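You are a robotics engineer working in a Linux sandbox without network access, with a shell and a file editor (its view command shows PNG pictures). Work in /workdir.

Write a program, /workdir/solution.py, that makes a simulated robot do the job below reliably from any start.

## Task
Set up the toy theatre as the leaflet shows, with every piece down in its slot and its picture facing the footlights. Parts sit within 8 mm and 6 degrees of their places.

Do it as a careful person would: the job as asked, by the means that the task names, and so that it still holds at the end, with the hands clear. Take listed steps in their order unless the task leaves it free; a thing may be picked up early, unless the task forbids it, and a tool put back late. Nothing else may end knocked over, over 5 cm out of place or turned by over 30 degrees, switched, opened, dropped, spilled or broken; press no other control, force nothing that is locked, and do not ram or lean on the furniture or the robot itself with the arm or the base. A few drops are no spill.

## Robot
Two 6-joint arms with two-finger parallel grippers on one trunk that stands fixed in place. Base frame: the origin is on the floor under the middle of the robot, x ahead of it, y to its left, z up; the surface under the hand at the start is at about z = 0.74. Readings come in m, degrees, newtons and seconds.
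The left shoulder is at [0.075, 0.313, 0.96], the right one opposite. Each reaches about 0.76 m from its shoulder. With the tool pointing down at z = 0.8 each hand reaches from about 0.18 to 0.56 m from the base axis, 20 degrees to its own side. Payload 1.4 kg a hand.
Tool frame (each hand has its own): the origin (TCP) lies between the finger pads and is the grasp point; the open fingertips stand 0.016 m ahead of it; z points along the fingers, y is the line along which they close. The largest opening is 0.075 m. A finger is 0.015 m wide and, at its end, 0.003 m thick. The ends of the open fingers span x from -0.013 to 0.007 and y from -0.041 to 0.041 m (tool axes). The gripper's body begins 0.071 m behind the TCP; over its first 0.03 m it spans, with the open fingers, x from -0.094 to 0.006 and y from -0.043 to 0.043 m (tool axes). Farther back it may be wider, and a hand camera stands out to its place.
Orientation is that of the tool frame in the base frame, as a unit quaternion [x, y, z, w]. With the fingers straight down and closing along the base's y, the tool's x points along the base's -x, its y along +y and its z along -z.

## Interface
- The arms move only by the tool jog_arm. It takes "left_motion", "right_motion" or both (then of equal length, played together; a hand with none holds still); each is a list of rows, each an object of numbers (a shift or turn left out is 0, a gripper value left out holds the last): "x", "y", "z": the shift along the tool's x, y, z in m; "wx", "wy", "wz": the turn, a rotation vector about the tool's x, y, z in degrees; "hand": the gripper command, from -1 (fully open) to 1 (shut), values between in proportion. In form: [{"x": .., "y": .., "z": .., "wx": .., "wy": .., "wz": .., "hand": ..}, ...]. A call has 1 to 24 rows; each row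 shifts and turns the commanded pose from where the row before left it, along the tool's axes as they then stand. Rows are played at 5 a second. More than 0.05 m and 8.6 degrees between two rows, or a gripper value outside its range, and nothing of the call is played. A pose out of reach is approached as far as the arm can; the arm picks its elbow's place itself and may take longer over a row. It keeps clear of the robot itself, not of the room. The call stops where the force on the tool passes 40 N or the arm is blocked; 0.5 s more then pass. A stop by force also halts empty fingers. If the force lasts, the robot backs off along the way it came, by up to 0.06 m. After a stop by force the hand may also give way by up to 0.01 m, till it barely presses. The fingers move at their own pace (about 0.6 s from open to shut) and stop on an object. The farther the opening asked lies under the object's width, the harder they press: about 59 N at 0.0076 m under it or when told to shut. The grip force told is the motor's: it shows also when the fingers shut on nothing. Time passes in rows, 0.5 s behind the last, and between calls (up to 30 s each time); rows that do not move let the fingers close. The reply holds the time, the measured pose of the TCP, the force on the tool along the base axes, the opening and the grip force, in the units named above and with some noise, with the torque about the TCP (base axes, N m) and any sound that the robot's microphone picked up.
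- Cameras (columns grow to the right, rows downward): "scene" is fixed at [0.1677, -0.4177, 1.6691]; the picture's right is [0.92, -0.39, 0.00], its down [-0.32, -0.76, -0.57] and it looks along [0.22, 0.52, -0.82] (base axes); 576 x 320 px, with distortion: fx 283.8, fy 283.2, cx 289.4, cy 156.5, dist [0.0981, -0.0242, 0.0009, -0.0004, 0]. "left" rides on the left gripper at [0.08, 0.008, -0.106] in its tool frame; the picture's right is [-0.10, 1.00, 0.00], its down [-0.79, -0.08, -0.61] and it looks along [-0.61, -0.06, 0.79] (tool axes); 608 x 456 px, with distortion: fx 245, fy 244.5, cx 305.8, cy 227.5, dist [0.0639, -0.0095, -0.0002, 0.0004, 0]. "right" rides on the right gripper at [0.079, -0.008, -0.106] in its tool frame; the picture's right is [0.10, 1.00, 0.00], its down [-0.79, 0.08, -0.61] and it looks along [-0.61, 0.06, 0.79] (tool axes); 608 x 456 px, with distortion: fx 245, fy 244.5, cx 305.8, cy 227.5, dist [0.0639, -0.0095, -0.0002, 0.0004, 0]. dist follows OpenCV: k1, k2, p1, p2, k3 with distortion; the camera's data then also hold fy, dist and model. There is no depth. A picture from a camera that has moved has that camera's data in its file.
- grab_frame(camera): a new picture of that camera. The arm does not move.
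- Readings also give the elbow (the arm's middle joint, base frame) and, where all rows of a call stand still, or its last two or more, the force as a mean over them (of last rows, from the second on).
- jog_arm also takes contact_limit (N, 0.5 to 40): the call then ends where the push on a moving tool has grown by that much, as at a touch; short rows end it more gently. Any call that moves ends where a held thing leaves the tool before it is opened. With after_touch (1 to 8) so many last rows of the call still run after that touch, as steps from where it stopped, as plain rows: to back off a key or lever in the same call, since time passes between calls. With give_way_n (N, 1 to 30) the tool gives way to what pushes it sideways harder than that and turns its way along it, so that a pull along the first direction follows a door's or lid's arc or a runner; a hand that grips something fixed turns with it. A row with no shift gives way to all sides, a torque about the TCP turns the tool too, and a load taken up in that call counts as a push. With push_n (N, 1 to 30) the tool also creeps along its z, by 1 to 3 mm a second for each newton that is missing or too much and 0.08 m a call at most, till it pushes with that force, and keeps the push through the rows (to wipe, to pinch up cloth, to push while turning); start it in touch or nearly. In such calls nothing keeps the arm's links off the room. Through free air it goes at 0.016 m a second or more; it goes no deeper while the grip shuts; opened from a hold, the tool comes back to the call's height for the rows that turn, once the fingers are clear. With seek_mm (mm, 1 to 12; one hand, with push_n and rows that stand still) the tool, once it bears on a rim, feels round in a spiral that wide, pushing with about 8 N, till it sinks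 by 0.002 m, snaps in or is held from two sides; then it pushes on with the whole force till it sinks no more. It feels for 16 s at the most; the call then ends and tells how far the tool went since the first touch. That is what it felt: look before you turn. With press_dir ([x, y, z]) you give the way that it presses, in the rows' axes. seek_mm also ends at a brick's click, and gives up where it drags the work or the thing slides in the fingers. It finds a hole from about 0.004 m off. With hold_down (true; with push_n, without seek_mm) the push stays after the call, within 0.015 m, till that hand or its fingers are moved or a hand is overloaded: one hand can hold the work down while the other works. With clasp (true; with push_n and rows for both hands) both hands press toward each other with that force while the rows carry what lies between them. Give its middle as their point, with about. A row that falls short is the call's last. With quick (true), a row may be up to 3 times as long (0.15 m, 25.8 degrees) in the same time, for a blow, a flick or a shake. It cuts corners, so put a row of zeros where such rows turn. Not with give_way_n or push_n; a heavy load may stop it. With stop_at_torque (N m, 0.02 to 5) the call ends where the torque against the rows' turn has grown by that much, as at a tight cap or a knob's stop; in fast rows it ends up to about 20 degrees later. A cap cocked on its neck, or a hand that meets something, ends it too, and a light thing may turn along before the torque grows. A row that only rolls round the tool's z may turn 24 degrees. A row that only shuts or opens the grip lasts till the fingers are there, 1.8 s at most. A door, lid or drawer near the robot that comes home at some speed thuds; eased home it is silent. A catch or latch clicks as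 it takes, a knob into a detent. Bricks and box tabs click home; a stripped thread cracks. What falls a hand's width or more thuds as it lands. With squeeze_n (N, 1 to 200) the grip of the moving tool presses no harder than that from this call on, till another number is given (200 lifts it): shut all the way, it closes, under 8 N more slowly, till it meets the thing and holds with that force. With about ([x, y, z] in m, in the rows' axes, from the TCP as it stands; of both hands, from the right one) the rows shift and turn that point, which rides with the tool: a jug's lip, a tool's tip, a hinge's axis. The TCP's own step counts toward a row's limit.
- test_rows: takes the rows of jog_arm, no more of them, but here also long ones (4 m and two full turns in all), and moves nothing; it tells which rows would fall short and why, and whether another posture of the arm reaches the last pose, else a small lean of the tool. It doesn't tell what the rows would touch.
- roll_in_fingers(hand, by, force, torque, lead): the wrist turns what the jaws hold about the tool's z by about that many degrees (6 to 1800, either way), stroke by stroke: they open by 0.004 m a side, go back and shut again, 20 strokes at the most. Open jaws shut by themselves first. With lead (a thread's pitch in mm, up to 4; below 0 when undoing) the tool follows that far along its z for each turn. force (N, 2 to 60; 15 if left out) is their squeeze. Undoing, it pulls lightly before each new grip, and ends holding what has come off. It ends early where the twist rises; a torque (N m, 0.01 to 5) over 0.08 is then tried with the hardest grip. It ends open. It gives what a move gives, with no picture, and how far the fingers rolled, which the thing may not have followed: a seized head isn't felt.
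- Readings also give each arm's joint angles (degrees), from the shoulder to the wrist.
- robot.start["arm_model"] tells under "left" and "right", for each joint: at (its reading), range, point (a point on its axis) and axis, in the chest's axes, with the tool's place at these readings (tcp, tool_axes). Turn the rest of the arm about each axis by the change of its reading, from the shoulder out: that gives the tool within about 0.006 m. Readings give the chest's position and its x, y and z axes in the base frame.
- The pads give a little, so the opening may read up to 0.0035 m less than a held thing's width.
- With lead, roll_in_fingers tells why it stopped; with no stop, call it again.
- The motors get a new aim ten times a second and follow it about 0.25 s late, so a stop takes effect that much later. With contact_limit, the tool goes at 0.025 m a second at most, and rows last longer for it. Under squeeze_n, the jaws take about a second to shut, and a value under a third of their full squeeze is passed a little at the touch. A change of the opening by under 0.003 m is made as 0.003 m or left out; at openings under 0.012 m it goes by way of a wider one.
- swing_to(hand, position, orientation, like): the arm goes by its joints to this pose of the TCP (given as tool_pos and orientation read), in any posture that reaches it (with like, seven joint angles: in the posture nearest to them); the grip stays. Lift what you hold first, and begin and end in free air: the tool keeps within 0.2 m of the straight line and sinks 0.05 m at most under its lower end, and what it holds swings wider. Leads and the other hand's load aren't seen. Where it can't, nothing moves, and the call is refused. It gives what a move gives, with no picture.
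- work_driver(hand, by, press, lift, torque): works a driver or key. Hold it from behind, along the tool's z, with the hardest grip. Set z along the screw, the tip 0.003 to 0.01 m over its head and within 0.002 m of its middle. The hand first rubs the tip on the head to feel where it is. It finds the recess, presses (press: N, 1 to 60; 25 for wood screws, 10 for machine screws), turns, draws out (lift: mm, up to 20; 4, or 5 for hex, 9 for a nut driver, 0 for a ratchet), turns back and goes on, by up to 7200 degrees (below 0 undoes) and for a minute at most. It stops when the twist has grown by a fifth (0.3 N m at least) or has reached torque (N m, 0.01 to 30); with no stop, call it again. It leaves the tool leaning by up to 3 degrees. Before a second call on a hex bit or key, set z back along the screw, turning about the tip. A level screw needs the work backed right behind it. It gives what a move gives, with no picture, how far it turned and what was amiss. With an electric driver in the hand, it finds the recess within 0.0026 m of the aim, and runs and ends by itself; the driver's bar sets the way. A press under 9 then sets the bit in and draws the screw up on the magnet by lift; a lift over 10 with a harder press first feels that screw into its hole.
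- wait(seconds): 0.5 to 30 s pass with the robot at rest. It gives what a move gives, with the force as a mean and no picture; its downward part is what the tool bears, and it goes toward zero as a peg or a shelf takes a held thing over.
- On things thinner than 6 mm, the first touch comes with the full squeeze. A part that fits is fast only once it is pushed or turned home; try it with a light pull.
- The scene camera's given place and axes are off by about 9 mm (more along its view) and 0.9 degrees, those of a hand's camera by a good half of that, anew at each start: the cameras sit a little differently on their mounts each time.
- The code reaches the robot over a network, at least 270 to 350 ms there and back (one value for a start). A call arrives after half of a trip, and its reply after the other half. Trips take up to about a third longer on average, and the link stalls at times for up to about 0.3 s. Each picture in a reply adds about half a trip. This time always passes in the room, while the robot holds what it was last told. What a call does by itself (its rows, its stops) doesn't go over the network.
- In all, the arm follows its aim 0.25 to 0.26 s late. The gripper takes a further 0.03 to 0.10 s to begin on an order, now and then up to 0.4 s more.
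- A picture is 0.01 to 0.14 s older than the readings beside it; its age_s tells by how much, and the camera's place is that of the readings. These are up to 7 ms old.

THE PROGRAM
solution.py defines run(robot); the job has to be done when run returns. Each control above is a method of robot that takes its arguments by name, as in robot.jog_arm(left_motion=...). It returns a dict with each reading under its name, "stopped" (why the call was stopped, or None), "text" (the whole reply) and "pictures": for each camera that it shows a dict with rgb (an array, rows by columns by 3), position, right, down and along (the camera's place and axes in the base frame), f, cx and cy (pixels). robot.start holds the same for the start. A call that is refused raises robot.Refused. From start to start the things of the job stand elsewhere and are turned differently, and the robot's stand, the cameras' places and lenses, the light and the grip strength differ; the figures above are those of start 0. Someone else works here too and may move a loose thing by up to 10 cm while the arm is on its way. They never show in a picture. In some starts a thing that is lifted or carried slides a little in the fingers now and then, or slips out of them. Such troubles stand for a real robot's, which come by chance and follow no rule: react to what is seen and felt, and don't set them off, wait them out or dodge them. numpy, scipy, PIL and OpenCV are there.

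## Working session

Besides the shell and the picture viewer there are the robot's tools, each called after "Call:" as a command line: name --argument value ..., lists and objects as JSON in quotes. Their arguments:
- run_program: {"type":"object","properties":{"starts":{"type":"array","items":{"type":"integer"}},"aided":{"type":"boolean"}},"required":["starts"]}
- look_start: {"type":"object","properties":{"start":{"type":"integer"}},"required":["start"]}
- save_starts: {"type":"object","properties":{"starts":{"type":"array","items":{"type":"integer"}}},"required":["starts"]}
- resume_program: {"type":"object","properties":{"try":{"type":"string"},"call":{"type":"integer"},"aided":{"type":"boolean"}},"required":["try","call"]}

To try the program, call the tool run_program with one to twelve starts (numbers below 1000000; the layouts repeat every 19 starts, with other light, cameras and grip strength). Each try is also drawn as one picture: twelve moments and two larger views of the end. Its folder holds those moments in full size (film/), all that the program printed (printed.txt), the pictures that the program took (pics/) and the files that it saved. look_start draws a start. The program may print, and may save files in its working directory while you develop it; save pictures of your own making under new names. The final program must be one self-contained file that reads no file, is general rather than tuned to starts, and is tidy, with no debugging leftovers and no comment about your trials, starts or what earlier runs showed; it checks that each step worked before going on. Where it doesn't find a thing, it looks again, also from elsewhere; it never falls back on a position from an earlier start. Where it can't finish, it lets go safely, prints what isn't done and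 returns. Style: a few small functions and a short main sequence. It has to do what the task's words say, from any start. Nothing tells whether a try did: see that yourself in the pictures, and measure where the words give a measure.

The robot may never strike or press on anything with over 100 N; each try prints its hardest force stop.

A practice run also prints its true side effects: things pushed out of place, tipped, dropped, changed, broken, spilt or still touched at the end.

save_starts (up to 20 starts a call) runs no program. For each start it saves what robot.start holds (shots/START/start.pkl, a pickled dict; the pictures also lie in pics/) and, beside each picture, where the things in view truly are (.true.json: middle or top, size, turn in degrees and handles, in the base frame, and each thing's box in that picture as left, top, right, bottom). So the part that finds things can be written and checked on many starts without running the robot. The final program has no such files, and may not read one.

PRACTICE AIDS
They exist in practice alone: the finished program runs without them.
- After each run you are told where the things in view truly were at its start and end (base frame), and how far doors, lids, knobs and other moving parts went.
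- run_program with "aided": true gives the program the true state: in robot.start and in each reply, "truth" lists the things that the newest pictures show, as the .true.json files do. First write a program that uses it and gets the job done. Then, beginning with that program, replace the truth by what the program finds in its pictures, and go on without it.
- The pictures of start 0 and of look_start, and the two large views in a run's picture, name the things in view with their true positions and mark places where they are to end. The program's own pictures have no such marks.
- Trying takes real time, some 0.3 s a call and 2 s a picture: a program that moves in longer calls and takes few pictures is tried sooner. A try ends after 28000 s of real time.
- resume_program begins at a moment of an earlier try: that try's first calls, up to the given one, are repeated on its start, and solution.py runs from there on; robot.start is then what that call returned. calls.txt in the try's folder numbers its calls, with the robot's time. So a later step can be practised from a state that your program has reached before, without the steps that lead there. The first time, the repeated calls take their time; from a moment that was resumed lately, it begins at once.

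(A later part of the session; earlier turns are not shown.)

```bash
cd /workdir && cat src/60_paths.py src/70_looking.py
```

```text
# ---------------------------------------------------------------- free ways

MARGIN = 0.025
BOUNDS = np.array([[-0.2, -0.64, TABLE_Z], [0.85, 0.8, 2]])


def shifted(poses, shift):
    out = np.array(poses)
    out[..., :3, 3] += shift
    return out


class NoWay(Trouble):
    """No free way was found."""


def gap_between(balls, other_balls):
    return (cdist(balls[0].reshape(-1, 3), other_balls[0]) - balls[1][:, None] - other_balls[1]).min()


class Space:
    """How far an arm, with what it holds, stays from everything else."""

    def __init__(self, arm, other=None, gap=None, without=None, also=None):
        """`also` is a second posture of the other arm to keep clear of. A thing that is left out isn't carried either."""
        self.arm, self.gap, self.extra, self.others = arm, arm.gap if gap is None else gap, None, None
        if arm.load and arm.load is not without:
            points, radii = arm.load.shape.balls()
            self.extra = carried(arm.load.local, points), radii
        self.solids = [(thing.shape, thing.pose()) for thing in arm.scene.things.values() if thing not in (without, arm.load)] + [STAND, POLE]
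        if other:
            centres, radii = Space(other).balls(np.array([other.q] if also is None else [other.q, also]))
            self.others = centres.reshape(-1, 3), np.tile(radii, len(centres))
            self.screen = other.balls(other.q if also is None else also)

    def balls(self, q):
        centres, radii = self.arm.balls(q, self.gap)
        if self.extra is None:
            return centres, radii
        poses = self.arm.pose(q)
        held = self.extra[0] @ np.swapaxes(poses[:, :3, :3], 1, 2) + poses[:, None, :3, 3]
        return np.concatenate([centres, held], 1), np.r_[radii, self.extra[1]]

    def gaps(self, q, cap=MARGIN * 1.6):
        """For each posture and ball, its distance from the nearest obstacle, up to a cap."""
        centres, radii = self.balls(np.atleast_2d(q))
        points, sizes = centres.reshape(-1, 3), np.tile(radii, len(centres))
        gaps = np.minimum(np.minimum(points - BOUNDS[0], BOUNDS[1] - points).min(1) - sizes, cap)
        for shape, pose in self.solids:
            local = (points - pose[:3, 3]) @ pose[:3, :3]
            near = np.flatnonzero(np.maximum(shape.low - local, local - shape.high).max(1) < sizes + cap)
            gaps[near] = np.minimum(gaps[near], shape.distance(local[near]) - sizes[near])
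        if self.others is not None:
            near = np.flatnonzero(np.maximum(self.others[0].min(0) - points, points - self.others[0].max(0)).max(1) < sizes + cap + 0.05)
            gaps[near] = np.minimum(gaps[near], (cdist(points[near], self.others[0]) - self.others[1]).min(1) - sizes[near])
        gaps = gaps.reshape(len(centres), -1)
        hand = len(hand_balls(0))
        tips = np.r_[np.arange(0, hand, 5), hand - 1, np.arange(hand + LINK_BALLS, len(radii), 2)]
        links = hand + np.arange(3, LINK_BALLS)
        own = norm(centres[:, tips, None] - centres[:, None, links]) - radii[links] - radii[tips, None]
        gaps[:, tips] = np.minimum(gaps[:, tips], own.min(2) + 0.01)
        return gaps

    def clearance(self, q):
        q = np.atleast_2d(q)
        return np.concatenate([self.gaps(q[i:i + 400]).min(1) for i in range(0, len(q), 400)] or [[]])


LEVERS = np.array([0.5, 0.5, 0.45, 0.35, 0.25, 0.2])


def between(a, b, step=0.012):
    count = int(norm((b - a) * LEVERS) / step) + 1
    return a + (b - a) * (np.arange(1, count + 1) / count)[:, None]


def way_out(space, q):
    """Small steps from a tight place into the open, always away from what is nearest."""
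    arm, path = space.arm, [q]
    gaps = space.gaps(q)[0]
    for _ in range(45):
        if gaps.min() >= MARGIN:
            break
        shifts = 0.008 * unit(np.vstack([UP, -arm.pose(path[-1])[:3, 2], RNG.standard_normal((50, 3)) + 0.5 * UP]))
        tries = np.vstack([arm.reach(shifted(np.tile(arm.pose(path[-1]), (len(shifts), 1, 1)), shifts)),
                           path[-1] + 0.01 * unit(RNG.standard_normal((30, 6))) / LEVERS])
        tries = tries[(arm.room(tries) > min(2 * DEG, arm.room(path[-1]))) & (norm((tries - path[-1]) * LEVERS) < 0.05)]
        if not len(tries):
            break
        options = space.gaps(tries)
        crowding = (np.maximum(1.4 * MARGIN - np.vstack([options, gaps]), 0) ** 3).sum(1)
        crowding[:-1][options.min(1) < gaps.min() - 0.5 * MM] = np.inf
        best = np.argmin(crowding)
        if best == len(tries):
            break
        path.append(tries[best])
        gaps = options[best]
    return path, gaps.min()


def connect(space, start, goal, margin, rounds=250):
    """Grows two random trees of postures until they meet."""
    def grow(tree, target):
        nearest = int(np.argmin(norm((np.array([q for q, _ in tree]) - target) * LEVERS)))
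        steps = between(tree[nearest][0], target, 0.02)
        count = int(np.argmin(np.r_[(space.clearance(steps) >= margin) & (joint_room(steps) >= room), False]))
        for q in steps[:count][::-5][::-1]:
            tree.append((q, nearest))
            nearest = len(tree) - 1
        return count == len(steps), nearest

    def trace(tree, index):
        return [] if index is None else trace(tree, tree[index][1]) + [tree[index][0]]

    trees, target = ([(start, None)], [(goal, None)]), start
    room = min(0, joint_room(start), joint_room(goal))
    for turn in range(rounds):
        one, other = trees[turn % 2], trees[1 - turn % 2]
        mine = grow(one, target)[1]
        met, theirs = grow(other, one[mine][0])
        if met:
            path = trace(one, mine) + trace(other, theirs)[::-1]
            return path[::-1] if turn % 2 else path
        middle = start + (goal - start) * RNG.uniform() + np.array([0, -15, -10, 0, 0, 0]) * DEG
        target = np.clip(middle + RNG.standard_normal(6) * RNG.uniform(8, 45) * DEG, JOINT_LOW + 5 * DEG, JOINT_HIGH - 5 * DEG)
    return None


def find_path(space, start, goal):
    """Closely spaced postures from start to goal that keep as far from things as the two ends allow."""
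    (leave, left), (arrive, arrived) = way_out(space, start), way_out(space, goal)
    for margin in (min(0.9 * MARGIN, left, arrived) - MM, min(0.5 * MARGIN, left, arrived) - 2 * MM):
        middle = connect(space, leave[-1], arrive[-1], max(margin, 3 * MM))
        if middle:
            break
    else:
        raise NoWay(f'no free way for the {space.arm.side} arm')
    ends = [(q, clear - MM) for q, clear in zip((start, goal), space.clearance([start, goal]))]
    corners = leave + middle + arrive[::-1]
    path, at = [], 0
    while at < len(corners) - 1:
        for ahead in np.unique(np.geomspace(1, len(corners) - 1 - at, 12).round().astype(int))[::-1] + at:
            steps = between(corners[at], corners[ahead], 0.008)
            need = np.min([clear + 0.15 * norm((steps - q) * LEVERS) for q, clear in ends] + [np.full(len(steps), margin)], 0)
            if ahead == at + 1 or ((space.clearance(steps) >= need) & (joint_room(steps) >= min(0, joint_room(start)))).all():
                break
        path, at = path + list(steps), ahead


def travel(arm, other, goal):
    """Takes an arm to a posture by a free way, the more slowly the nearer it passes things."""
    space = Space(arm, other)
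    path = find_path(space, arm.q, goal)
    pace = np.clip(1.2 * space.clearance(path), 0.012, 0.045)
    pace = np.min([np.roll(pace, k) for k in range(-3, 4)], 0)
    pace[-3:] = np.minimum(pace[-3:], 0.02)
    time = np.r_[0, np.cumsum(norm(np.diff(np.vstack([arm.q, path]), axis=0) * LEVERS) / pace)]
    rows = np.linspace(0, time[-1], int(time[-1]) + 2)[1:]
    arm.follow(np.array([np.interp(rows, time, np.r_[arm.q[j], path[:, j]]) for j in range(6)]).T)



# ---------------------------------------------------------------- looking

IN_SLOT = spread([0.5, 0.3, 0.3], [0.8, 0.3, 0.4])
LEVEL = spread(0.3, 0.05)
LIKELY = {'stage': (0.43, 0.05, np.arange(0, 360, 20)), 'left holder': (0.42, 0.39, np.arange(-130, -49, 20)),
          'right holder': (0.42, -0.3, np.arange(-130, -49, 20)), 'leaflet': (0.66, 0.03, [-105, -90, -75])}
BULB_HEIGHT = TABLE_Z + LAMP.PEG + LAMP.BULB
TABLE_SPOTS = np.array(list(product(np.arange(0.18, 0.72, 0.03), np.arange(-0.6, 0.65, 0.03), [BULB_HEIGHT - 0.01])))


def calibrate_mount(arm, view):
    """Finds where a hand's camera sits from where it sees the open fingers."""
    outlines = finger_outlines(arm.gap)
    lines = along_lines(np.vstack([x[:-1] for x in outlines]), np.vstack([x[1:] for x in outlines]), 0.7 * MM)
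    fingers = SimpleNamespace(shape=SimpleNamespace(edges=lambda eye: lines), pose=arm.link.pose, twists=arm.link.twists)
    fit = best_fit(view, [fingers], count=3, kind=FingerEdges)
    if fit and fit.share > 0.5:
        arm.scene.accept(fit.error, fit.covariance)
    return bool(fit and fit.share > 0.5)


def put_loose(scene, name, pose):
    """Puts a thing at a pose of its own. A holder that is new comes with its pieces."""
    new = name not in scene.things
    thing = scene.place(name, SHAPES[name], None, pose, LEVEL)
    for piece_name, piece in CUTOUTS.items():
        if new and piece.stock[0] == name:
            scene.place(piece_name, piece.shape, thing, standing(*piece.stock[1:]), IN_SLOT)
    return thing


def search(view, name, poses, shift_mm, turn_deg, least, tries=5000):
    """Searches a view for a loose thing around each of some poses. Keeps the result only if it is convincing."""
    scene = view.frame.scene
    before, best = scene.state(), None
    for pose in poses:
        thing = put_loose(scene, name, pose)
        thing.may_have_slid(shift_mm, turn_deg)
        fit = best_fit(view, scene.with_riders(thing), tries, count=2)
        if fit and (best is None or fit.merit > best[0].merit):
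            best = fit, pose
    found = best is not None and best[0].share > 0.68 and best[0].merit > least
    if found:
        put_loose(scene, name, best[1])
        view.accept(best[0])
    else:
        scene.restore(before)
    return found


def search_board(view, name):
    """Searches for a board around where it was last seen, or where such boards stand."""
    board = view.frame.scene.things.get(name)
    if board:
        (x, y, _), right = board.pose()[:3, 3], board.pose()[:3, 0]
        turns = np.arctan2(right[1], right[0]) / DEG + np.arange(-30, 31, 15)
    else:
        x, y, turns = LIKELY[name]
    return search(view, name, [board_pose(name, x, y, turn * DEG) for turn in turns], 65, 7, 22 if name == 'leaflet' else 36)


def on_level(eye, rays, z):
    return eye + rays * ((z - eye[2]) / np.minimum(rays[:, 2], -1e-6))[:, None]


def ground_level(scene, points):
    """The height of the table, or of the board, under each point."""
    level = np.full(points.shape[:-1], TABLE_Z)
    for board in (scene.things[name] for name in ('stage', *HOLDERS) if name in scene.things):
        over = (np.abs(carried(inverse(board.pose()), points)[..., :2]) < board.shape.high[:2]).all(-1)
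        level[over] = TABLE_Z - board.shape.back
    return level


def bulbs(view):
    """Small pale blobs that no known thing explains, the plainest first: their contrast and their place at a bulb's height."""
    scene, eye, found = view.frame.scene, view.frame.pose()[:3, 3], []
    pale = view.tones @ np.float32([0.25, -1, -0.35])
    for radius in (2.2, 3.2, 4.7, 7, 10):
        core = cv2.GaussianBlur(pale, (0, 0), 0.4 * radius)
        blob = core - cv2.GaussianBlur(pale, (0, 0), 1.5 * radius)
        spots = np.argwhere((blob > 0.06) & (blob == cv2.dilate(blob, np.ones((5, 5)))) & (view.clear > 0))[:, ::-1].astype(float)
        if len(spots):
            around = spots[:, None] + 2.1 * radius * RING
            contrast = pick(core, spots)[:, 0] - np.percentile(pick(core, around), 75, axis=1)
            places = on_level(eye, view.rays(spots), BULB_HEIGHT)
            size = view.focal[0] * LAMP.BULB_RADIUS / carried(inverse(view.frame.pose()), places)[:, 2].clip(0.01) / radius
            inks = scene.cast(eye, view.rays(np.concatenate([spots[:, None], around], 1)))[1].reshape(len(spots), -1)
            bare = (inks[:, 0] == INK['table']) & (np.mean(inks == INK['table'], 1) > 0.6) & view.shows(around).all(1)
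            good = bare & (contrast > 0.13) & (size > 0.7) & (size < 1.55) & (np.abs(places[:, 1]) < 0.66)
            found += zip(contrast[good], places[good])
    return sorted(found, key=lambda pair: -pair[0])


def search_lamp(view, name, bulb):
    """Fits a footlight, standing or lying, to a bulb that a view shows."""
    eye = view.frame.pose()[:3, 3]
    lying = on_level(eye, (bulb - eye)[None], TABLE_Z + LAMP.RADIUS)[0]
    poses = [rigid(bulb, (np.pi / 2, 0, 0))] + [rigid(lying, (0, 0, turn * DEG)) for turn in range(0, 360, 20)]
    return search(view, name, [pose @ rigid((0, -LAMP.BULB, 0)) for pose in poses], 1.5, 8, 6, 300)


def viewpoint(space, points, facings, distance):
    """How well a hand's camera can see the points, from one of the ways they face, and the free posture from which it does."""
    def worth(cameras):
        offsets = points - cameras[:, None, :3, 3]
        local = offsets @ cameras[:, :3, :3]
        flat = local[..., :2] / np.maximum(local[..., 2:], 0.001)
        inside = np.clip(8 * np.minimum(0.95 - np.abs(flat[..., 0]), 0.33 - np.abs(flat[..., 1] + 0.5)), 0, 1)
        square = (np.clip(-unit(offsets) @ unit(facings).T, 0, 0.75) / 0.75 * norm(facings)).max(-1)
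        return inside * square * np.minimum(distance / norm(offsets), 1), offsets

    arm, facings, count = space.arm, np.atleast_2d(facings), 30000
    back = unit(facings[RNG.integers(len(facings), size=count)] + 0.7 * RNG.standard_normal((count, 3)) + 0.4 * UP)
    aims = points.mean(0) + (points[RNG.integers(len(points), size=count)] - points.mean(0)) * RNG.uniform(size=(count, 1))
    right = unit(np.cross(back, RNG.standard_normal((count, 3))))
    cameras = np.tile(np.eye(4), (count, 1, 1))
    cameras[:, :3] = np.stack([right, np.cross(right, back), -back, aims + back * distance * RNG.uniform(0.9, 2, (count, 1))], -1)
    postures = np.vstack([arm.q, arm.reach(cameras @ rigid(turn=(-27 * DEG, 0, 0)) @ inverse(arm.camera.local))])
    postures = postures[arm.room(postures) > 6 * DEG][:2500]
    worths, offsets = worth(arm.pose(postures) @ arm.camera.local)
    effort = 1 - 0.12 * norm((postures - arm.q) * LEVERS)
    ranked = np.argsort(-worths.mean(1) * effort)[:1500]
    free = (space.clearance(postures[ranked]) > 1.2 * MARGIN) & (space.balls(postures[ranked])[0][..., 2].min(1) > TABLE_Z + 0.07)
    best = 0, arm.q
    for i in ranked[free]:
        if worths[i].mean() * effort[i] <= best[0]:
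            break
        eye, rays = points[0] - offsets[i, 0], offsets[i]
        seen = worths[i] * (arm.scene.cast(eye, rays)[0] > 0.93) * ~behind_balls(eye, rays, *space.screen)
        best = max(best, (seen.mean() * effort[i], postures[i]), key=lambda option: option[0])
    return best


def behind_balls(eye, rays, centres, radii):
    along = np.clip(rays @ (centres - eye).T / (rays * rays).sum(1)[:, None], 0, 1)
    return (norm(eye + along[..., None] * rays[:, None] - centres) < radii).any(1)


class Workshop:
    """The robot, and all that is known of its surroundings."""

    def __init__(self, robot):
        self.robot, self.scene = robot, Scene()
        self.things, self.lost, self.homes, self.bulbs, self.unseen = self.scene.things, set(BOARDS), {}, [], TABLE_SPOTS
        self.arms = {side: Arm(robot, self.scene, side) for side in SIDES}
        self.mast = Frame(self.scene, None, np.eye(4), np.zeros(6))
        self.overhead = Frame(self.scene, self.mast, np.eye(4), spread([5, 5, 10], 0.6))

    def other(self, arm):
        return next(other for other in self.arms.values() if other is not arm)

    def holding(self, thing):
        return next((arm for arm in self.arms.values() if arm.load is thing), None)

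    def watcher(self, arm):
        """The arm whose camera measures this arm's load: a cutout is seen edge on from the hand that holds it."""
        return arm if arm.load.shape is LAMP else self.other(arm)

    def view(self, camera, picture=None):
        picture = picture or self.robot.grab_frame(camera=camera)['pictures'][camera]
        arm = self.arms.get(camera)
        if arm:
            arm.link.went_to(joint_angles(camera, camera_pose(picture) @ inverse(camera_mount(camera))))
            view = View(picture, arm.camera)
            arm.calibrated = arm.calibrated or (arm.load is None and calibrate_mount(arm, view))
            view.cover_fingers(arm.gap)
        else:
            self.mast.local = camera_pose(picture)
            view = View(picture, self.overhead)
        for other in self.arms.values():
            if other is not arm:
                view.cover(*other.balls())
        return view

    def look(self, camera, picture=None):
        """Takes a picture and learns from it. The view that is returned tells how well each thing matched."""
        view = self.view(camera, picture)
        free = [thing for thing in self.things.values() if thing.parent is None]
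        weights = [Edges(view, self.scene.with_riders(thing)).weights.sum() for thing in free]
        for weight, thing in sorted(zip(weights, free), key=lambda pair: (pair[1].name == 'leaflet', -pair[0])):
            if thing.name == 'leaflet':
                thing.doubt(spread(2, 0.4))
            fit = best_fit(view, self.scene.with_riders(thing)) if weight > 10 and thing.name not in self.lost else None
            if fit:
                view.judge(fit, 0.6)
                if thing.name in BOARDS and weight > 70 and fit.share < 0.45:
                    self.lost.add(thing.name)
        for name in BOARDS:
            if name in self.lost and search_board(view, name):
                self.found(self.things[name])
        for arm in self.arms.values():
            if arm.load and camera in (self.watcher(arm).side, self.other(arm).side):
                self.match_load(view, arm)
        if any(name not in self.things for name in LAMPS):
            self.bulbs += bulbs(view)
            self.unseen = self.unseen[~self.settles(view, self.unseen)]
        return view

    def settles(self, view, spots):
        """Which spots of the table a view shows closely enough to find a footlight, or lie under a board."""
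        eye, local = view.frame.pose()[:3, 3], carried(inverse(view.frame.pose()), spots)
        shown = view.shows(view.project(local)) & (local[:, 2] > 0.05) & (local[:, 2] < 0.5) & (self.scene.cast(eye, spots - eye)[0] > 1)
        boards = [self.things[name] for name in BOARDS if name not in self.lost]
        return np.any([shown] + [board.shape.distance(carried(inverse(board.pose()), spots)) < 0.005 for board in boards], 0)

    def found(self, board):
        """A board's home is where it was first seen, or where someone else has put it since."""
        self.lost.remove(board.name)
        if board.name not in self.homes or norm(board.pose()[:3, 3] - self.homes[board.name][:3, 3]) > 0.05:
            self.homes[board.name] = board.pose()

    def lose(self, thing):
        if thing.name in BOARDS:
            self.lost.add(thing.name)
        else:
            del self.things[thing.name]
            self.bulbs, self.unseen = [(1, np.r_[thing.pose()[:2, 3], BULB_HEIGHT])], TABLE_SPOTS

    def recover(self):
        """After trouble: a hand that is shut on nothing has lost its load."""
        for arm in self.arms.values():
            if arm.load:
                arm.jog([{}], may_stop=True)
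                if arm.gap < 2 * MM:
                    self.lose(arm.load)
                    arm.load = None

    def match_load(self, view, arm):
        """Measures how a thing sits in a hand. That it has slid or turned far between the fingers takes more proof."""
        before, best = self.scene.state(), None
        for shift_mm, turn_deg in ((0.7, 0.8), (4, 6), (8, 18)):
            arm.load.doubt(spread([shift_mm, 0, shift_mm], [0, turn_deg, 0]), arm.pose())
            fit = best_fit(view, [arm.load], count=3) if best is None or best.share < 0.8 else None
            self.scene.restore(before)
            if fit and (best is None or fit.merit > best.merit + 3 + 0.1 * fit.edges.weights.sum()):
                best = fit
        if best and best.edges.weights.sum() > (6 if arm.load.shape is LAMP else 25):
            view.judge(best, 0.55)

    def go(self, arm, q):
        """Takes an arm to a posture. The other one, if it is in the way, makes room first."""
        other = self.other(arm)
        if not other.load and gap_between(Space(arm).balls(q[None]), other.balls()) < 1.2 * MARGIN:
            self.rest(other, q)
        try:
            travel(arm, other, q)
        except NoWay:
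            if other.load:
                raise
            self.rest(other, q)
            travel(arm, other, q)

    def rest(self, arm, others_goal=None):
        """Parks an arm high up on its own side."""
        other = self.other(arm)
        space = Space(arm, other, also=others_goal)
        options = np.array([[SIDES[arm.side] * swing, lift, 100, 70, 0, 0] for lift in (-12, -25) for swing in (25, 45, 5, -20)]) * DEG
        travel(arm, other, options[np.argmax(np.minimum(space.clearance(options), 1.5 * MARGIN))])

    def free_arms(self):
        return [arm for arm in self.arms.values() if arm.load is None]

    def watch(self, arms, points, facings, distance, others_goal=None):
        """Takes the hand that can see some points best to where it does, and looks."""
        options = [(*viewpoint(Space(arm, self.other(arm), also=others_goal), points, facings, distance), arm) for arm in arms]
        _, q, arm = max(options, key=lambda option: option[0])
        if np.abs(q - arm.q).max() > DEG:
            travel(arm, self.other(arm), q)
        return self.look(arm.side)
```

```bash
cd /workdir && cat src/80_grips.py src/84_fallen.py src/85_finding.py
```

```text
# ---------------------------------------------------------------- choosing grips
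# Costs come in arrays with a row for each arm and a column for each grip. What can't be done costs infinity.

REGRIP, HANDOVER = 5.0, 9.0


def tool_at(point, y, z):
    pose = rigid(point)
    pose[:3, :3] = np.c_[np.cross(y, z), y, z]
    return pose


def spots_near_outline(shape, step, least, most):
    """Points of a grid in a cutout's middle plane that lie so far outside its outline."""
    spots = step * np.stack(np.meshgrid(np.arange(-75, 76), np.arange(-15, 101), [0.0]), -1).reshape(-1, 3)
    away = shape.read(shape.field, spots)
    return spots[(away > least) & (away < most)]


def face_grips(shape):
    """Grips that pinch a cutout by its faces: the best one for each slant of the hand and each stretch of the outline."""
    spots = spots_near_outline(shape, 0.004, -0.015, 0.005)
    pad = np.stack(np.meshgrid([-0.009, -0.003, 0.003], [0.0], [-0.006, 0.001, 0.008, 0.014]), -1).reshape(-1, 3)
    hand, best = hand_balls(0.005), {}
    for slant, flip in product(range(-110, 111, 10), (1, -1)):
        turn = tool_at(np.zeros(3), flip * UP, np.array([np.sin(slant * DEG), -np.cos(slant * DEG), 0]))
        cover = np.mean(shape.read(shape.field, spots[:, None] + carried(turn, pad)) < -0.001, 1)
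        balls = spots[:, None] + carried(turn, hand[:, :3])
        body = (shape.distance(balls) - hand[:, 3])[:, hand[:, 2] < -0.06].min(1)
        over_foot = (balls[..., 1] - hand[:, 3]).min(1)
        faults = 3 * (1 - cover) + 12 * np.abs(spots[:, 0]) + 0.003 * abs(slant) + 0.008 / np.clip(over_foot, MM, 0.02)
        for i in sorted(np.flatnonzero((cover > 0.45) & (body > 0.008) & (over_foot > 0.004)), key=lambda i: -faults[i]):
            best[(slant, flip, *np.round(10 * spots[i, :2] / norm(shape.high - shape.low)))] = shifted(turn, spots[i]), faults[i], 0.005
    return list(best.values())


def edge_grips(shape):
    """Grips that take a fallen cutout from above by two opposite edges: the best one for each part of it."""
    def away(points):
        return shape.read(shape.field, points)

    spots = spots_near_outline(shape, 0.002, 0.0035, 0.006)
    outward = unit(np.stack([away(spots + step) - away(spots - step) for step in 0.003 * np.eye(3)], -1))
    bend = np.abs(sum(away(spots + sign * 0.008 * np.cross(outward, UP)) - away(spots) for sign in (-1, 1)))
    middles, ways, widths = (spots[:, None] + spots) / 2, unit(spots[:, None] - spots), cdist(spots, spots) - away(spots)[:, None] - away(spots)
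    square = (ways * outward[:, None]).sum(2) * (away(spots[:, None] + 0.008 * ways) > 0.007)
    faults = 6 + 30 * (2 - square - square.T) + 300 * (bend[:, None] + bend) + 30 * norm(middles - shape.middle)
    pairs = np.argwhere((np.minimum(square, square.T) > 0.95) & (widths > 0.012) & (widths < 0.067) & (away(middles) < -0.004) & (faults < 11))
    best = {(*np.round(middles[i, j] / 0.03), *np.round(ways[i, j])): (i, j) for i, j in pairs[np.argsort(-faults[tuple(pairs.T)])]}
    return [(tool_at(middles[at], ways[at], side * UP) @ rigid(turn=(0, slant * DEG, 0)) @ rigid((0, 0, -0.0155 - 0.07 * MM * abs(slant))),
             faults[at] + 0.05 * abs(slant), widths[at]) for at in best.values() for side in (-1, 1) for slant in (-20, 0, 20)]


def lamp_grips():
    """Grips that take a footlight by its barrel, or else by its bulb or its peg."""
    kinds = [(slant, 0.0075, 0.0125, 0, 2 * LAMP.RADIUS) for slant in range(-40, 41, 10)]
    kinds += [(sign * slant, 0.01, 0.0115, 1, 2 * LAMP.RADIUS) for slant in range(45, 70, 5) for sign in (-1, 1)]
    kinds += [(sign * slant, 0.007, 0.01, 1, 2 * LAMP.RADIUS) for slant in range(70, 131, 10) for sign in (-1, 1)]
    kinds += [(slant, LAMP.BULB, 0.012, 4, 2 * LAMP.BULB_RADIUS) for slant in range(-40, 41, 10)]
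    kinds += [(slant, -0.0105, 0.01, 1, 2 * LAMP.PEG_RADIUS) for slant in range(80, 211, 10)]
    return [(rigid((0, height, 0), (0, 0, slant * DEG)) @ tool_at((0, back, 0), UP, [0, -1, 0]), fault + 0.01 * abs(slant), width)
            for slant, height, back, fault, width in kinds]


class Part:
    """Something to be seated: its place on the stage, the turns that leave it as it is, and its grips (tool poses in its own axes)."""

    def __init__(self, name, place):
        self.name, self.shape, self.seat = name, SHAPES[name], standing(*place)
        self.is_lamp, self.depth = self.shape is LAMP, -self.shape.low[1]
        self.turns = np.array([rigid(turn=(0, turn * DEG, 0)) for turn in range(0, 360 if self.is_lamp else 1, 10)])
        self.grips, self.faults, self.widths = map(np.array, zip(*(lamp_grips() if self.is_lamp else face_grips(self.shape) + edge_grips(self.shape))))
        self.points = self.shape.balls()[0]
        self.feet = self.points[self.points[:, 1] < self.points[:, 1].min() + MM]

    @contextmanager
    def trying(self, index):
        """A grip that leads to trouble, and those like it, become less likely to be chosen again."""
        try:
            yield
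        except Trouble:
            grip = self.grips[index]
            self.faults += 1.5 * ((norm(self.grips[:, :3, 3] - grip[:3, 3]) < 0.02) & (self.grips[:, :3, 2] @ grip[:3, 2] > 0.96))
            raise

    @cached_property
    def hands(self):
        return np.array([carried(grip, hand_balls(width + AJAR / 2)[:, :3]) for grip, width in zip(self.grips, self.widths)])

    def handover_costs(self, grip, width):
        """For each turn and grip, the cost of taking it while the other hand has the given one."""
        hand = hand_balls(width + AJAR / 2)
        gaps = [(cdist(self.hands.reshape(-1, 3), carried(turn.T @ grip, hand[:, :3])) - hand[:, 3]).min(1) for turn in self.turns]
        gaps = (np.reshape(gaps, (len(gaps), -1, len(hand))) - hand[:, 3]).min(2)
        return np.where(gaps > (0.006 if self.is_lamp else 0.012), HANDOVER + 0.08 / np.clip(gaps, MM, 0.05), np.inf)

    @cached_property
    def all_handover_costs(self):
        return np.array([self.handover_costs(grip, width).min(0) for grip, width in zip(self.grips, self.widths)])


def strain(space, poses):
    """What speaks against each column of tool poses: nearness to a joint's limit or to a thing."""
    q = space.arm.reach(poses)
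    room, clear = space.arm.room(q).min(0), np.zeros(q.shape[1])
    reached = room > 2 * DEG
    clear[reached] = space.clearance(q[:, reached].reshape(-1, 6)).reshape(len(q), -1).min(0)
    return np.where(clear > 1.5 * MM, 10 * MM / np.maximum(clear, MM) + 8 * DEG / np.maximum(room, DEG), np.inf)


def working_strain(arm, part, tools, width):
    """The strain of taking a part, or of leaving it, with the tool at each of these poses."""
    space = Space(arm, None, width + AJAR, without=arm.scene.things[part.name])
    poses = np.array([tools, shifted(tools, UP * (part.depth + 0.008)), tools @ BACK_OFF]).reshape(3, -1, 4, 4)
    return strain(space, poses).reshape(tools.shape[:-2])


def costs_at(shop, part, pose):
    costs, widths = np.zeros((2, len(part.grips))), np.round(part.widths / 0.003) * 0.003
    for (row, arm), width in product(enumerate(shop.arms.values()), set(widths)):
        costs[row, widths == width] = working_strain(arm, part, pose @ part.turns[:, None] @ part.grips[widths == width], width).min(0)
    return costs


def best_turn(arm, part, pose, index=None):
    """The strain of a grip, or of the one that the hand has, on a part at a pose; and the turn of the part that suits it best."""
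    grip, width = arm.grip() if index is None else (part.grips[index], part.widths[index])
    costs = working_strain(arm, part, pose @ part.turns @ grip, width)
    return costs.min(), part.turns[np.argmin(costs)]


def gap_around(shop, points, but):
    return min(shape.distance(carried(inverse(pose), points)).min()
               for shape, pose in [(thing.shape, thing.pose()) for thing in shop.things.values() if thing not in but] + [STAND])


def rests(shop, part):
    """Where a part can wait while the grip is changed: the free slots or sockets that fit it, as boards and places on them."""
    if part.is_lamp:
        places = [('stage', standing(*place)) for place in LAMP_SEATS] + [(name, standing(*LAMP_STOCK)) for name in HOLDERS]
    else:
        tabs = CUTOUTS[part.name].tabs
        places = [(board, standing(x + middle, y) @ rigid(turn=(0, turn, 0)))
                  for piece in CUTOUTS.values() for middle, length in piece.tabs if len(tabs) == 1 and 0 <= length - tabs[0][1] <= 10
                  for board, x, y in (piece.stock, ('stage', *piece.seat)) for turn in (0, np.pi)]
    places = [(shop.things[name], place) for name, place in places]
    return [(board, place) for board, place in places
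            if gap_around(shop, carried(board.pose() @ place, part.points), (shop.things[part.name], board)) > 0.015]


def by_rests(shop, part, seating):
    """For each rest: its board and place, the costs of leaving the part there, and the cost of going on from there to the seat."""
    for board, place in rests(shop, part):
        leaving = costs_at(shop, part, board.pose() @ place)
        yield board, place, leaving, REGRIP + (board is shop.things['stage']) + (leaving + part.faults + seating).min()


def with_handover(part, seating):
    return np.minimum(seating, (part.all_handover_costs + (part.faults + seating[::-1])[:, None]).min(2))


def first_grip(shop, part):
    """The cost of the cheapest way from where a part is to its seat, and the arm and the index of the grip that it begins with."""
    taking = costs_at(shop, part, shop.things[part.name].pose()) + part.faults
    onward = seating = costs_at(shop, part, shop.things['stage'].pose() @ part.seat)
    if np.isfinite(taking.min()) and (taking + onward).min() > taking.min() + seating.min() + REGRIP:
        onward = np.min([seating] + [leaving + rest for _, _, leaving, rest in by_rests(shop, part, seating)], 0)
    for handovers in (1, 2):
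        if (taking + onward).min() > taking.min() + seating.min() + handovers * HANDOVER + 2:
            onward = with_handover(part, onward)
    side, index = np.unravel_index(np.argmin(taking + onward), taking.shape)
    return (taking + onward).min(), list(shop.arms.values())[side], index


def random_poses(low, high, count):
    poses = np.tile(np.eye(4), (count, 1, 1))
    poses[:, :3, :3], poses[:, :3, 3] = Rotation.from_quat(RNG.standard_normal((count, 4))).as_matrix(), RNG.uniform(low, high, (count, 3))
    return poses


def meeting(giver, taker, grip, width):
    """A posture in which one arm holds a thing out so that the other can take it with this grip."""
    thing = giver.load
    tools = random_poses((0.22, -0.25, 0.88), (0.5, 0.25, 1.2), 60000)
    ways = [np.array([poses, poses @ BACK_OFF]) for poses in (tools, tools @ thing.local @ grip)]
    postures = [arm.reach(way) for arm, way in zip((giver, taker), ways)]
    room = np.minimum(giver.room(postures[0]), taker.room(postures[1])).min(0)
    good = np.argsort(-room)[:min(250, (room > 5 * DEG).sum())]
    spaces = Space(giver), Space(taker, None, width + AJAR, without=thing)
    costs = sum(3 * strain(space, way[:, good]) for space, way in zip(spaces, ways)) + norm((postures[0][0, good] - giver.q) * LEVERS)
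    for i in good[np.argsort(costs)][:np.isfinite(costs).sum()]:
        (mine, radii), theirs = giver.balls(postures[0][:, i]), taker.balls(postures[1][:, i], width + AJAR)
        radii = radii + 0.015 * (np.arange(len(radii)) >= len(radii) - LINK_BALLS)
        if gap_between((mine.reshape(-1, 3), np.tile(radii, 2)), (theirs[0].reshape(-1, 3), np.tile(theirs[1], 2))) > 0.004:
            return postures[0][0, i]
    raise Trouble('the hands have no place to meet')


# ---------------------------------------------------------------- where a fallen cutout may lie

class Backdrop:
    """A view, set against what the known things alone would look like: for each ink and spot, how much that speaks for the ink."""
    STEP, SCATTER, TOP_LIGHT = 2, np.float32([0.15, 0.04, 0.06]), np.float32([0.12, -0.02, -0.02])

    def __init__(self, view):
        self.view, self.back = view, inverse(view.frame.pose())
        spots = np.stack(np.meshgrid(*(np.arange(0, size, self.STEP) for size in view.size)), -1)
        self.depth, ink = (x.reshape(spots.shape[:2]) for x in view.frame.scene.cast(view.frame.pose()[:3, 3], view.rays(spots)))
        seen = cv2.GaussianBlur(view.tones, (0, 0), 1)[::self.STEP, ::self.STEP]
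        clear = view.shows(spots) & (ink != INK['unknown']) & (ink != INK['paper'])
        inks = tones(PALETTE) + np.median((seen - tones(PALETTE)[ink])[clear], 0) if clear.any() else tones(PALETTE)
        grounds = inks.copy()
        for kind in np.flatnonzero(np.bincount(ink[clear]) > 1000):
            grounds[kind] = np.median(seen[clear & (ink == kind)], 0)
        unlike_ground = cv2.erode(self.unlike(seen, grounds[ink]), np.ones((3, 3)))
        inks += self.TOP_LIGHT
        inks[INK['ply']] = grounds[INK['pine']]
        self.favour = np.array([np.maximum(unlike_ground - self.unlike(seen, tone, 1 if kind in UNPAINTED else 2.2), -1.5) * clear
                                for kind, tone in enumerate(inks)])

    def unlike(self, seen, tone, leeway=1):
        return np.log(leeway + np.minimum((((seen - tone) / self.SCATTER / leeway) ** 2).sum(-1), 40))

    def evidence(self, poses, points, inks):
        """How much the view speaks for a cutout at each pose, given points of it and the inks of its picture there."""
        poses = self.back @ poses
        local = np.float32(points @ np.swapaxes(poses[:, :3, :3], 1, 2) + poses[:, None, :3, 3])
        column, row = np.moveaxis(np.clip(self.view.project(local), 0, self.view.size - 1).astype(np.int32) // self.STEP, -1, 0)
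        facing = -(unit(poses[:, :3, 3]) * poses[:, :3, 2]).sum(1)
        favour = self.favour[np.where(facing[:, None] > 0, inks, INK['ply']), row, column]
        return (favour * (local[..., 2] > 0.03) * (local[..., 2] < self.depth[row, column] + 0.01)).mean(1) * np.sqrt(np.abs(facing))


def on_ground(scene, shape, poses):
    """The poses, raised or lowered till the shape touches the table or a board."""
    points, radii = shape.balls()
    points = points @ np.swapaxes(poses[:, :3, :3], 1, 2) + poses[:, None, :3, 3]
    return shifted(poses, (ground_level(scene, points) + radii - points[..., 2]).max(1)[:, None] * UP)


def likely_poses(scene, part, backdrops, last):
    """The pose of a lost cutout that explains the pictures best, and some runners-up. It may also stand in a slot."""
    def evidence(poses):
        middles = poses[:, :3, :3] @ shape.middle + poses[:, :3, 3]
        beyond = norm((middles - np.clip(middles, TABLE_SPOTS.min(0), TABLE_SPOTS.max(0)))[:, :2])
        prior = -0.5 * norm(middles - last) - 3 * (middles[:, 2] - TABLE_Z) - 30 * beyond
        return prior + sum(np.concatenate([one.evidence(some, points, inks) for some in np.array_split(poses, 10)]) for one in backdrops)

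    def varied(poses, shift, turn):
        turns = Rotation.from_rotvec(RNG.standard_normal((len(poses), 3)) * turn).as_matrix()
        out = poses @ rigid(shape.middle)
        out[:, :3, :3] = turns @ out[:, :3, :3]
        return on_ground(scene, shape, shifted(out, RNG.standard_normal((len(poses), 3)) * shift) @ rigid(-shape.middle))

    shape, count = part.shape, 60000
    points = RNG.permutation(spots_near_outline(shape, 0.002, -1, -0.002))[:120]
    inks = shape.read(shape.picture, points)
    flat = np.array([rigid(turn=(0, 0, turn * DEG)) @ rigid(turn=(flip, 0, 0)) @ rigid(-shape.middle) for turn in range(360) for flip in (0, np.pi)])
    poses = shifted(flat[RNG.integers(len(flat), size=count)], RNG.uniform(TABLE_SPOTS.min(0), TABLE_SPOTS.max(0), (count, 3)))
    poses = varied(poses, 0, RNG.choice([0, 0, 15, 45], (count, 1)) * DEG * [1, 1, 0])
    poses = poses[np.argsort(-evidence(poses))[:300]]
    scores = evidence(poses)
    for size in np.geomspace(1, 0.1, 30):
        tries = varied(np.repeat(poses, 8, 0), 0.015 * size, size * DEG * np.where(RNG.uniform(size=(8 * len(poses), 1)) < 0.5, [0, 0, 20], 15))
        options = np.c_[scores, evidence(tries).reshape(-1, 8)]
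        poses = np.concatenate([poses[:, None], tries.reshape(-1, 8, 4, 4)], 1)[np.arange(len(poses)), options.argmax(1)]
        order = np.argsort(-options.max(1))[:max(20, int(0.9 * len(poses)))]
        poses, scores = poses[order], options.max(1)[order]
    return poses, scores


# ---------------------------------------------------------------- finding things

AROUND = unit(np.array([(np.cos(turn), np.sin(turn), 1.1) for turn in np.arange(6) * np.pi / 3]))


def survey(shop):
    """Looks over the table with both hands. The turns of the wrists also show how the arms stand off their readings."""
    for arm in shop.arms.values():
        for swing, roll in SIDES[arm.side] * np.array([(-45, -60), (-10, -80), (15, 30)]):
            shop.go(arm, np.array([swing, -8, 95, 80, 0, roll]) * DEG)
            shop.look(arm.side)
        shop.rest(arm)


def find_boards(shop):
    """Makes sure that it is known where the stage and the holders stand."""
    for attempt in range(3):
        if shop.lost - {'leaflet'}:
            shop.look('scene')
        for name in sorted(shop.lost - {'leaflet'}):
            if name in shop.lost:
                last = shop.things[name].pose()[:2, 3] if name in shop.things else LIKELY[name][:2]
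                shop.watch(shop.free_arms(), np.r_[last, 0.8] + RNG.uniform(-0.15, 0.15, (20, 3)) * [1, 1, 0], AROUND[3 - attempt], 0.35)
    if shop.lost - {'leaflet'}:
        raise Trouble(f'not found: {", ".join(shop.lost)}')


def find_lamp(shop, name):
    """Takes a close look at whatever may be a bulb, and then at the parts of the table that no picture has shown."""
    for _ in range(14):
        known = [shop.things[other].pose()[:2, 3] for other in LAMPS if other in shop.things]
        shop.bulbs = [(contrast, place) for contrast, place in shop.bulbs if all(norm(place[:2] - other) > 0.04 for other in known)]
        contrast, place = max(shop.bulbs, key=lambda bulb: bulb[0], default=(0, None))
        if contrast > 0.25 or (contrast and len(shop.unseen) < 10):
            view = shop.watch(shop.free_arms(), place + np.array([[0, 0, 0], [0, 0, -0.015]]), AROUND, 0.17)
            found = any(search_lamp(view, name, bulb) for _, bulb in bulbs(view) if norm(bulb - place) < 0.05)
            shop.bulbs = [bulb for bulb in shop.bulbs if norm(bulb[1] - place) > 0.03]
            if found:
                return
        else:
            if not len(shop.unseen):
                shop.unseen = TABLE_SPOTS
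            count = len(shop.unseen)
            shop.watch(shop.free_arms(), RNG.permutation(shop.unseen)[:40], AROUND, 0.35)
            shop.unseen = shop.unseen[:0] if len(shop.unseen) == count else shop.unseen
    raise Trouble(f'the {name} was not found')


def examine(shop, arm, part, pose, others_goal=None):
    """Looks closely at a part that is, or will be, at a pose; at its picture if that can be seen."""
    normal = pose[:3, 2]
    facings = unit(AROUND - 0.4 * UP) if part.is_lamp else np.array([normal, -0.6 * normal])
    return shop.watch([arm], carried(pose, part.points[::1 + len(part.points) // 40]), facings, 0.15 + 0.3 * norm(part.shape.high), others_goal)


def confirm(shop, view, thing):
    """Goes on only if a view shows a thing where it is thought to be. If not, it counts as lost."""
    root = thing.parent if isinstance(thing.parent, Frame) else thing
    if shop.holding(root):
        if view.shares.get(root, 1) < 0.55:
            raise Trouble(f'the {root.name} is not seen in the hand')
    elif (view if root in view.shares else shop.look('scene')).shares.get(root, 0) < 0.6:
        shop.lose(root)
        raise Trouble(f'the {root.name} is not seen where it was')
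```

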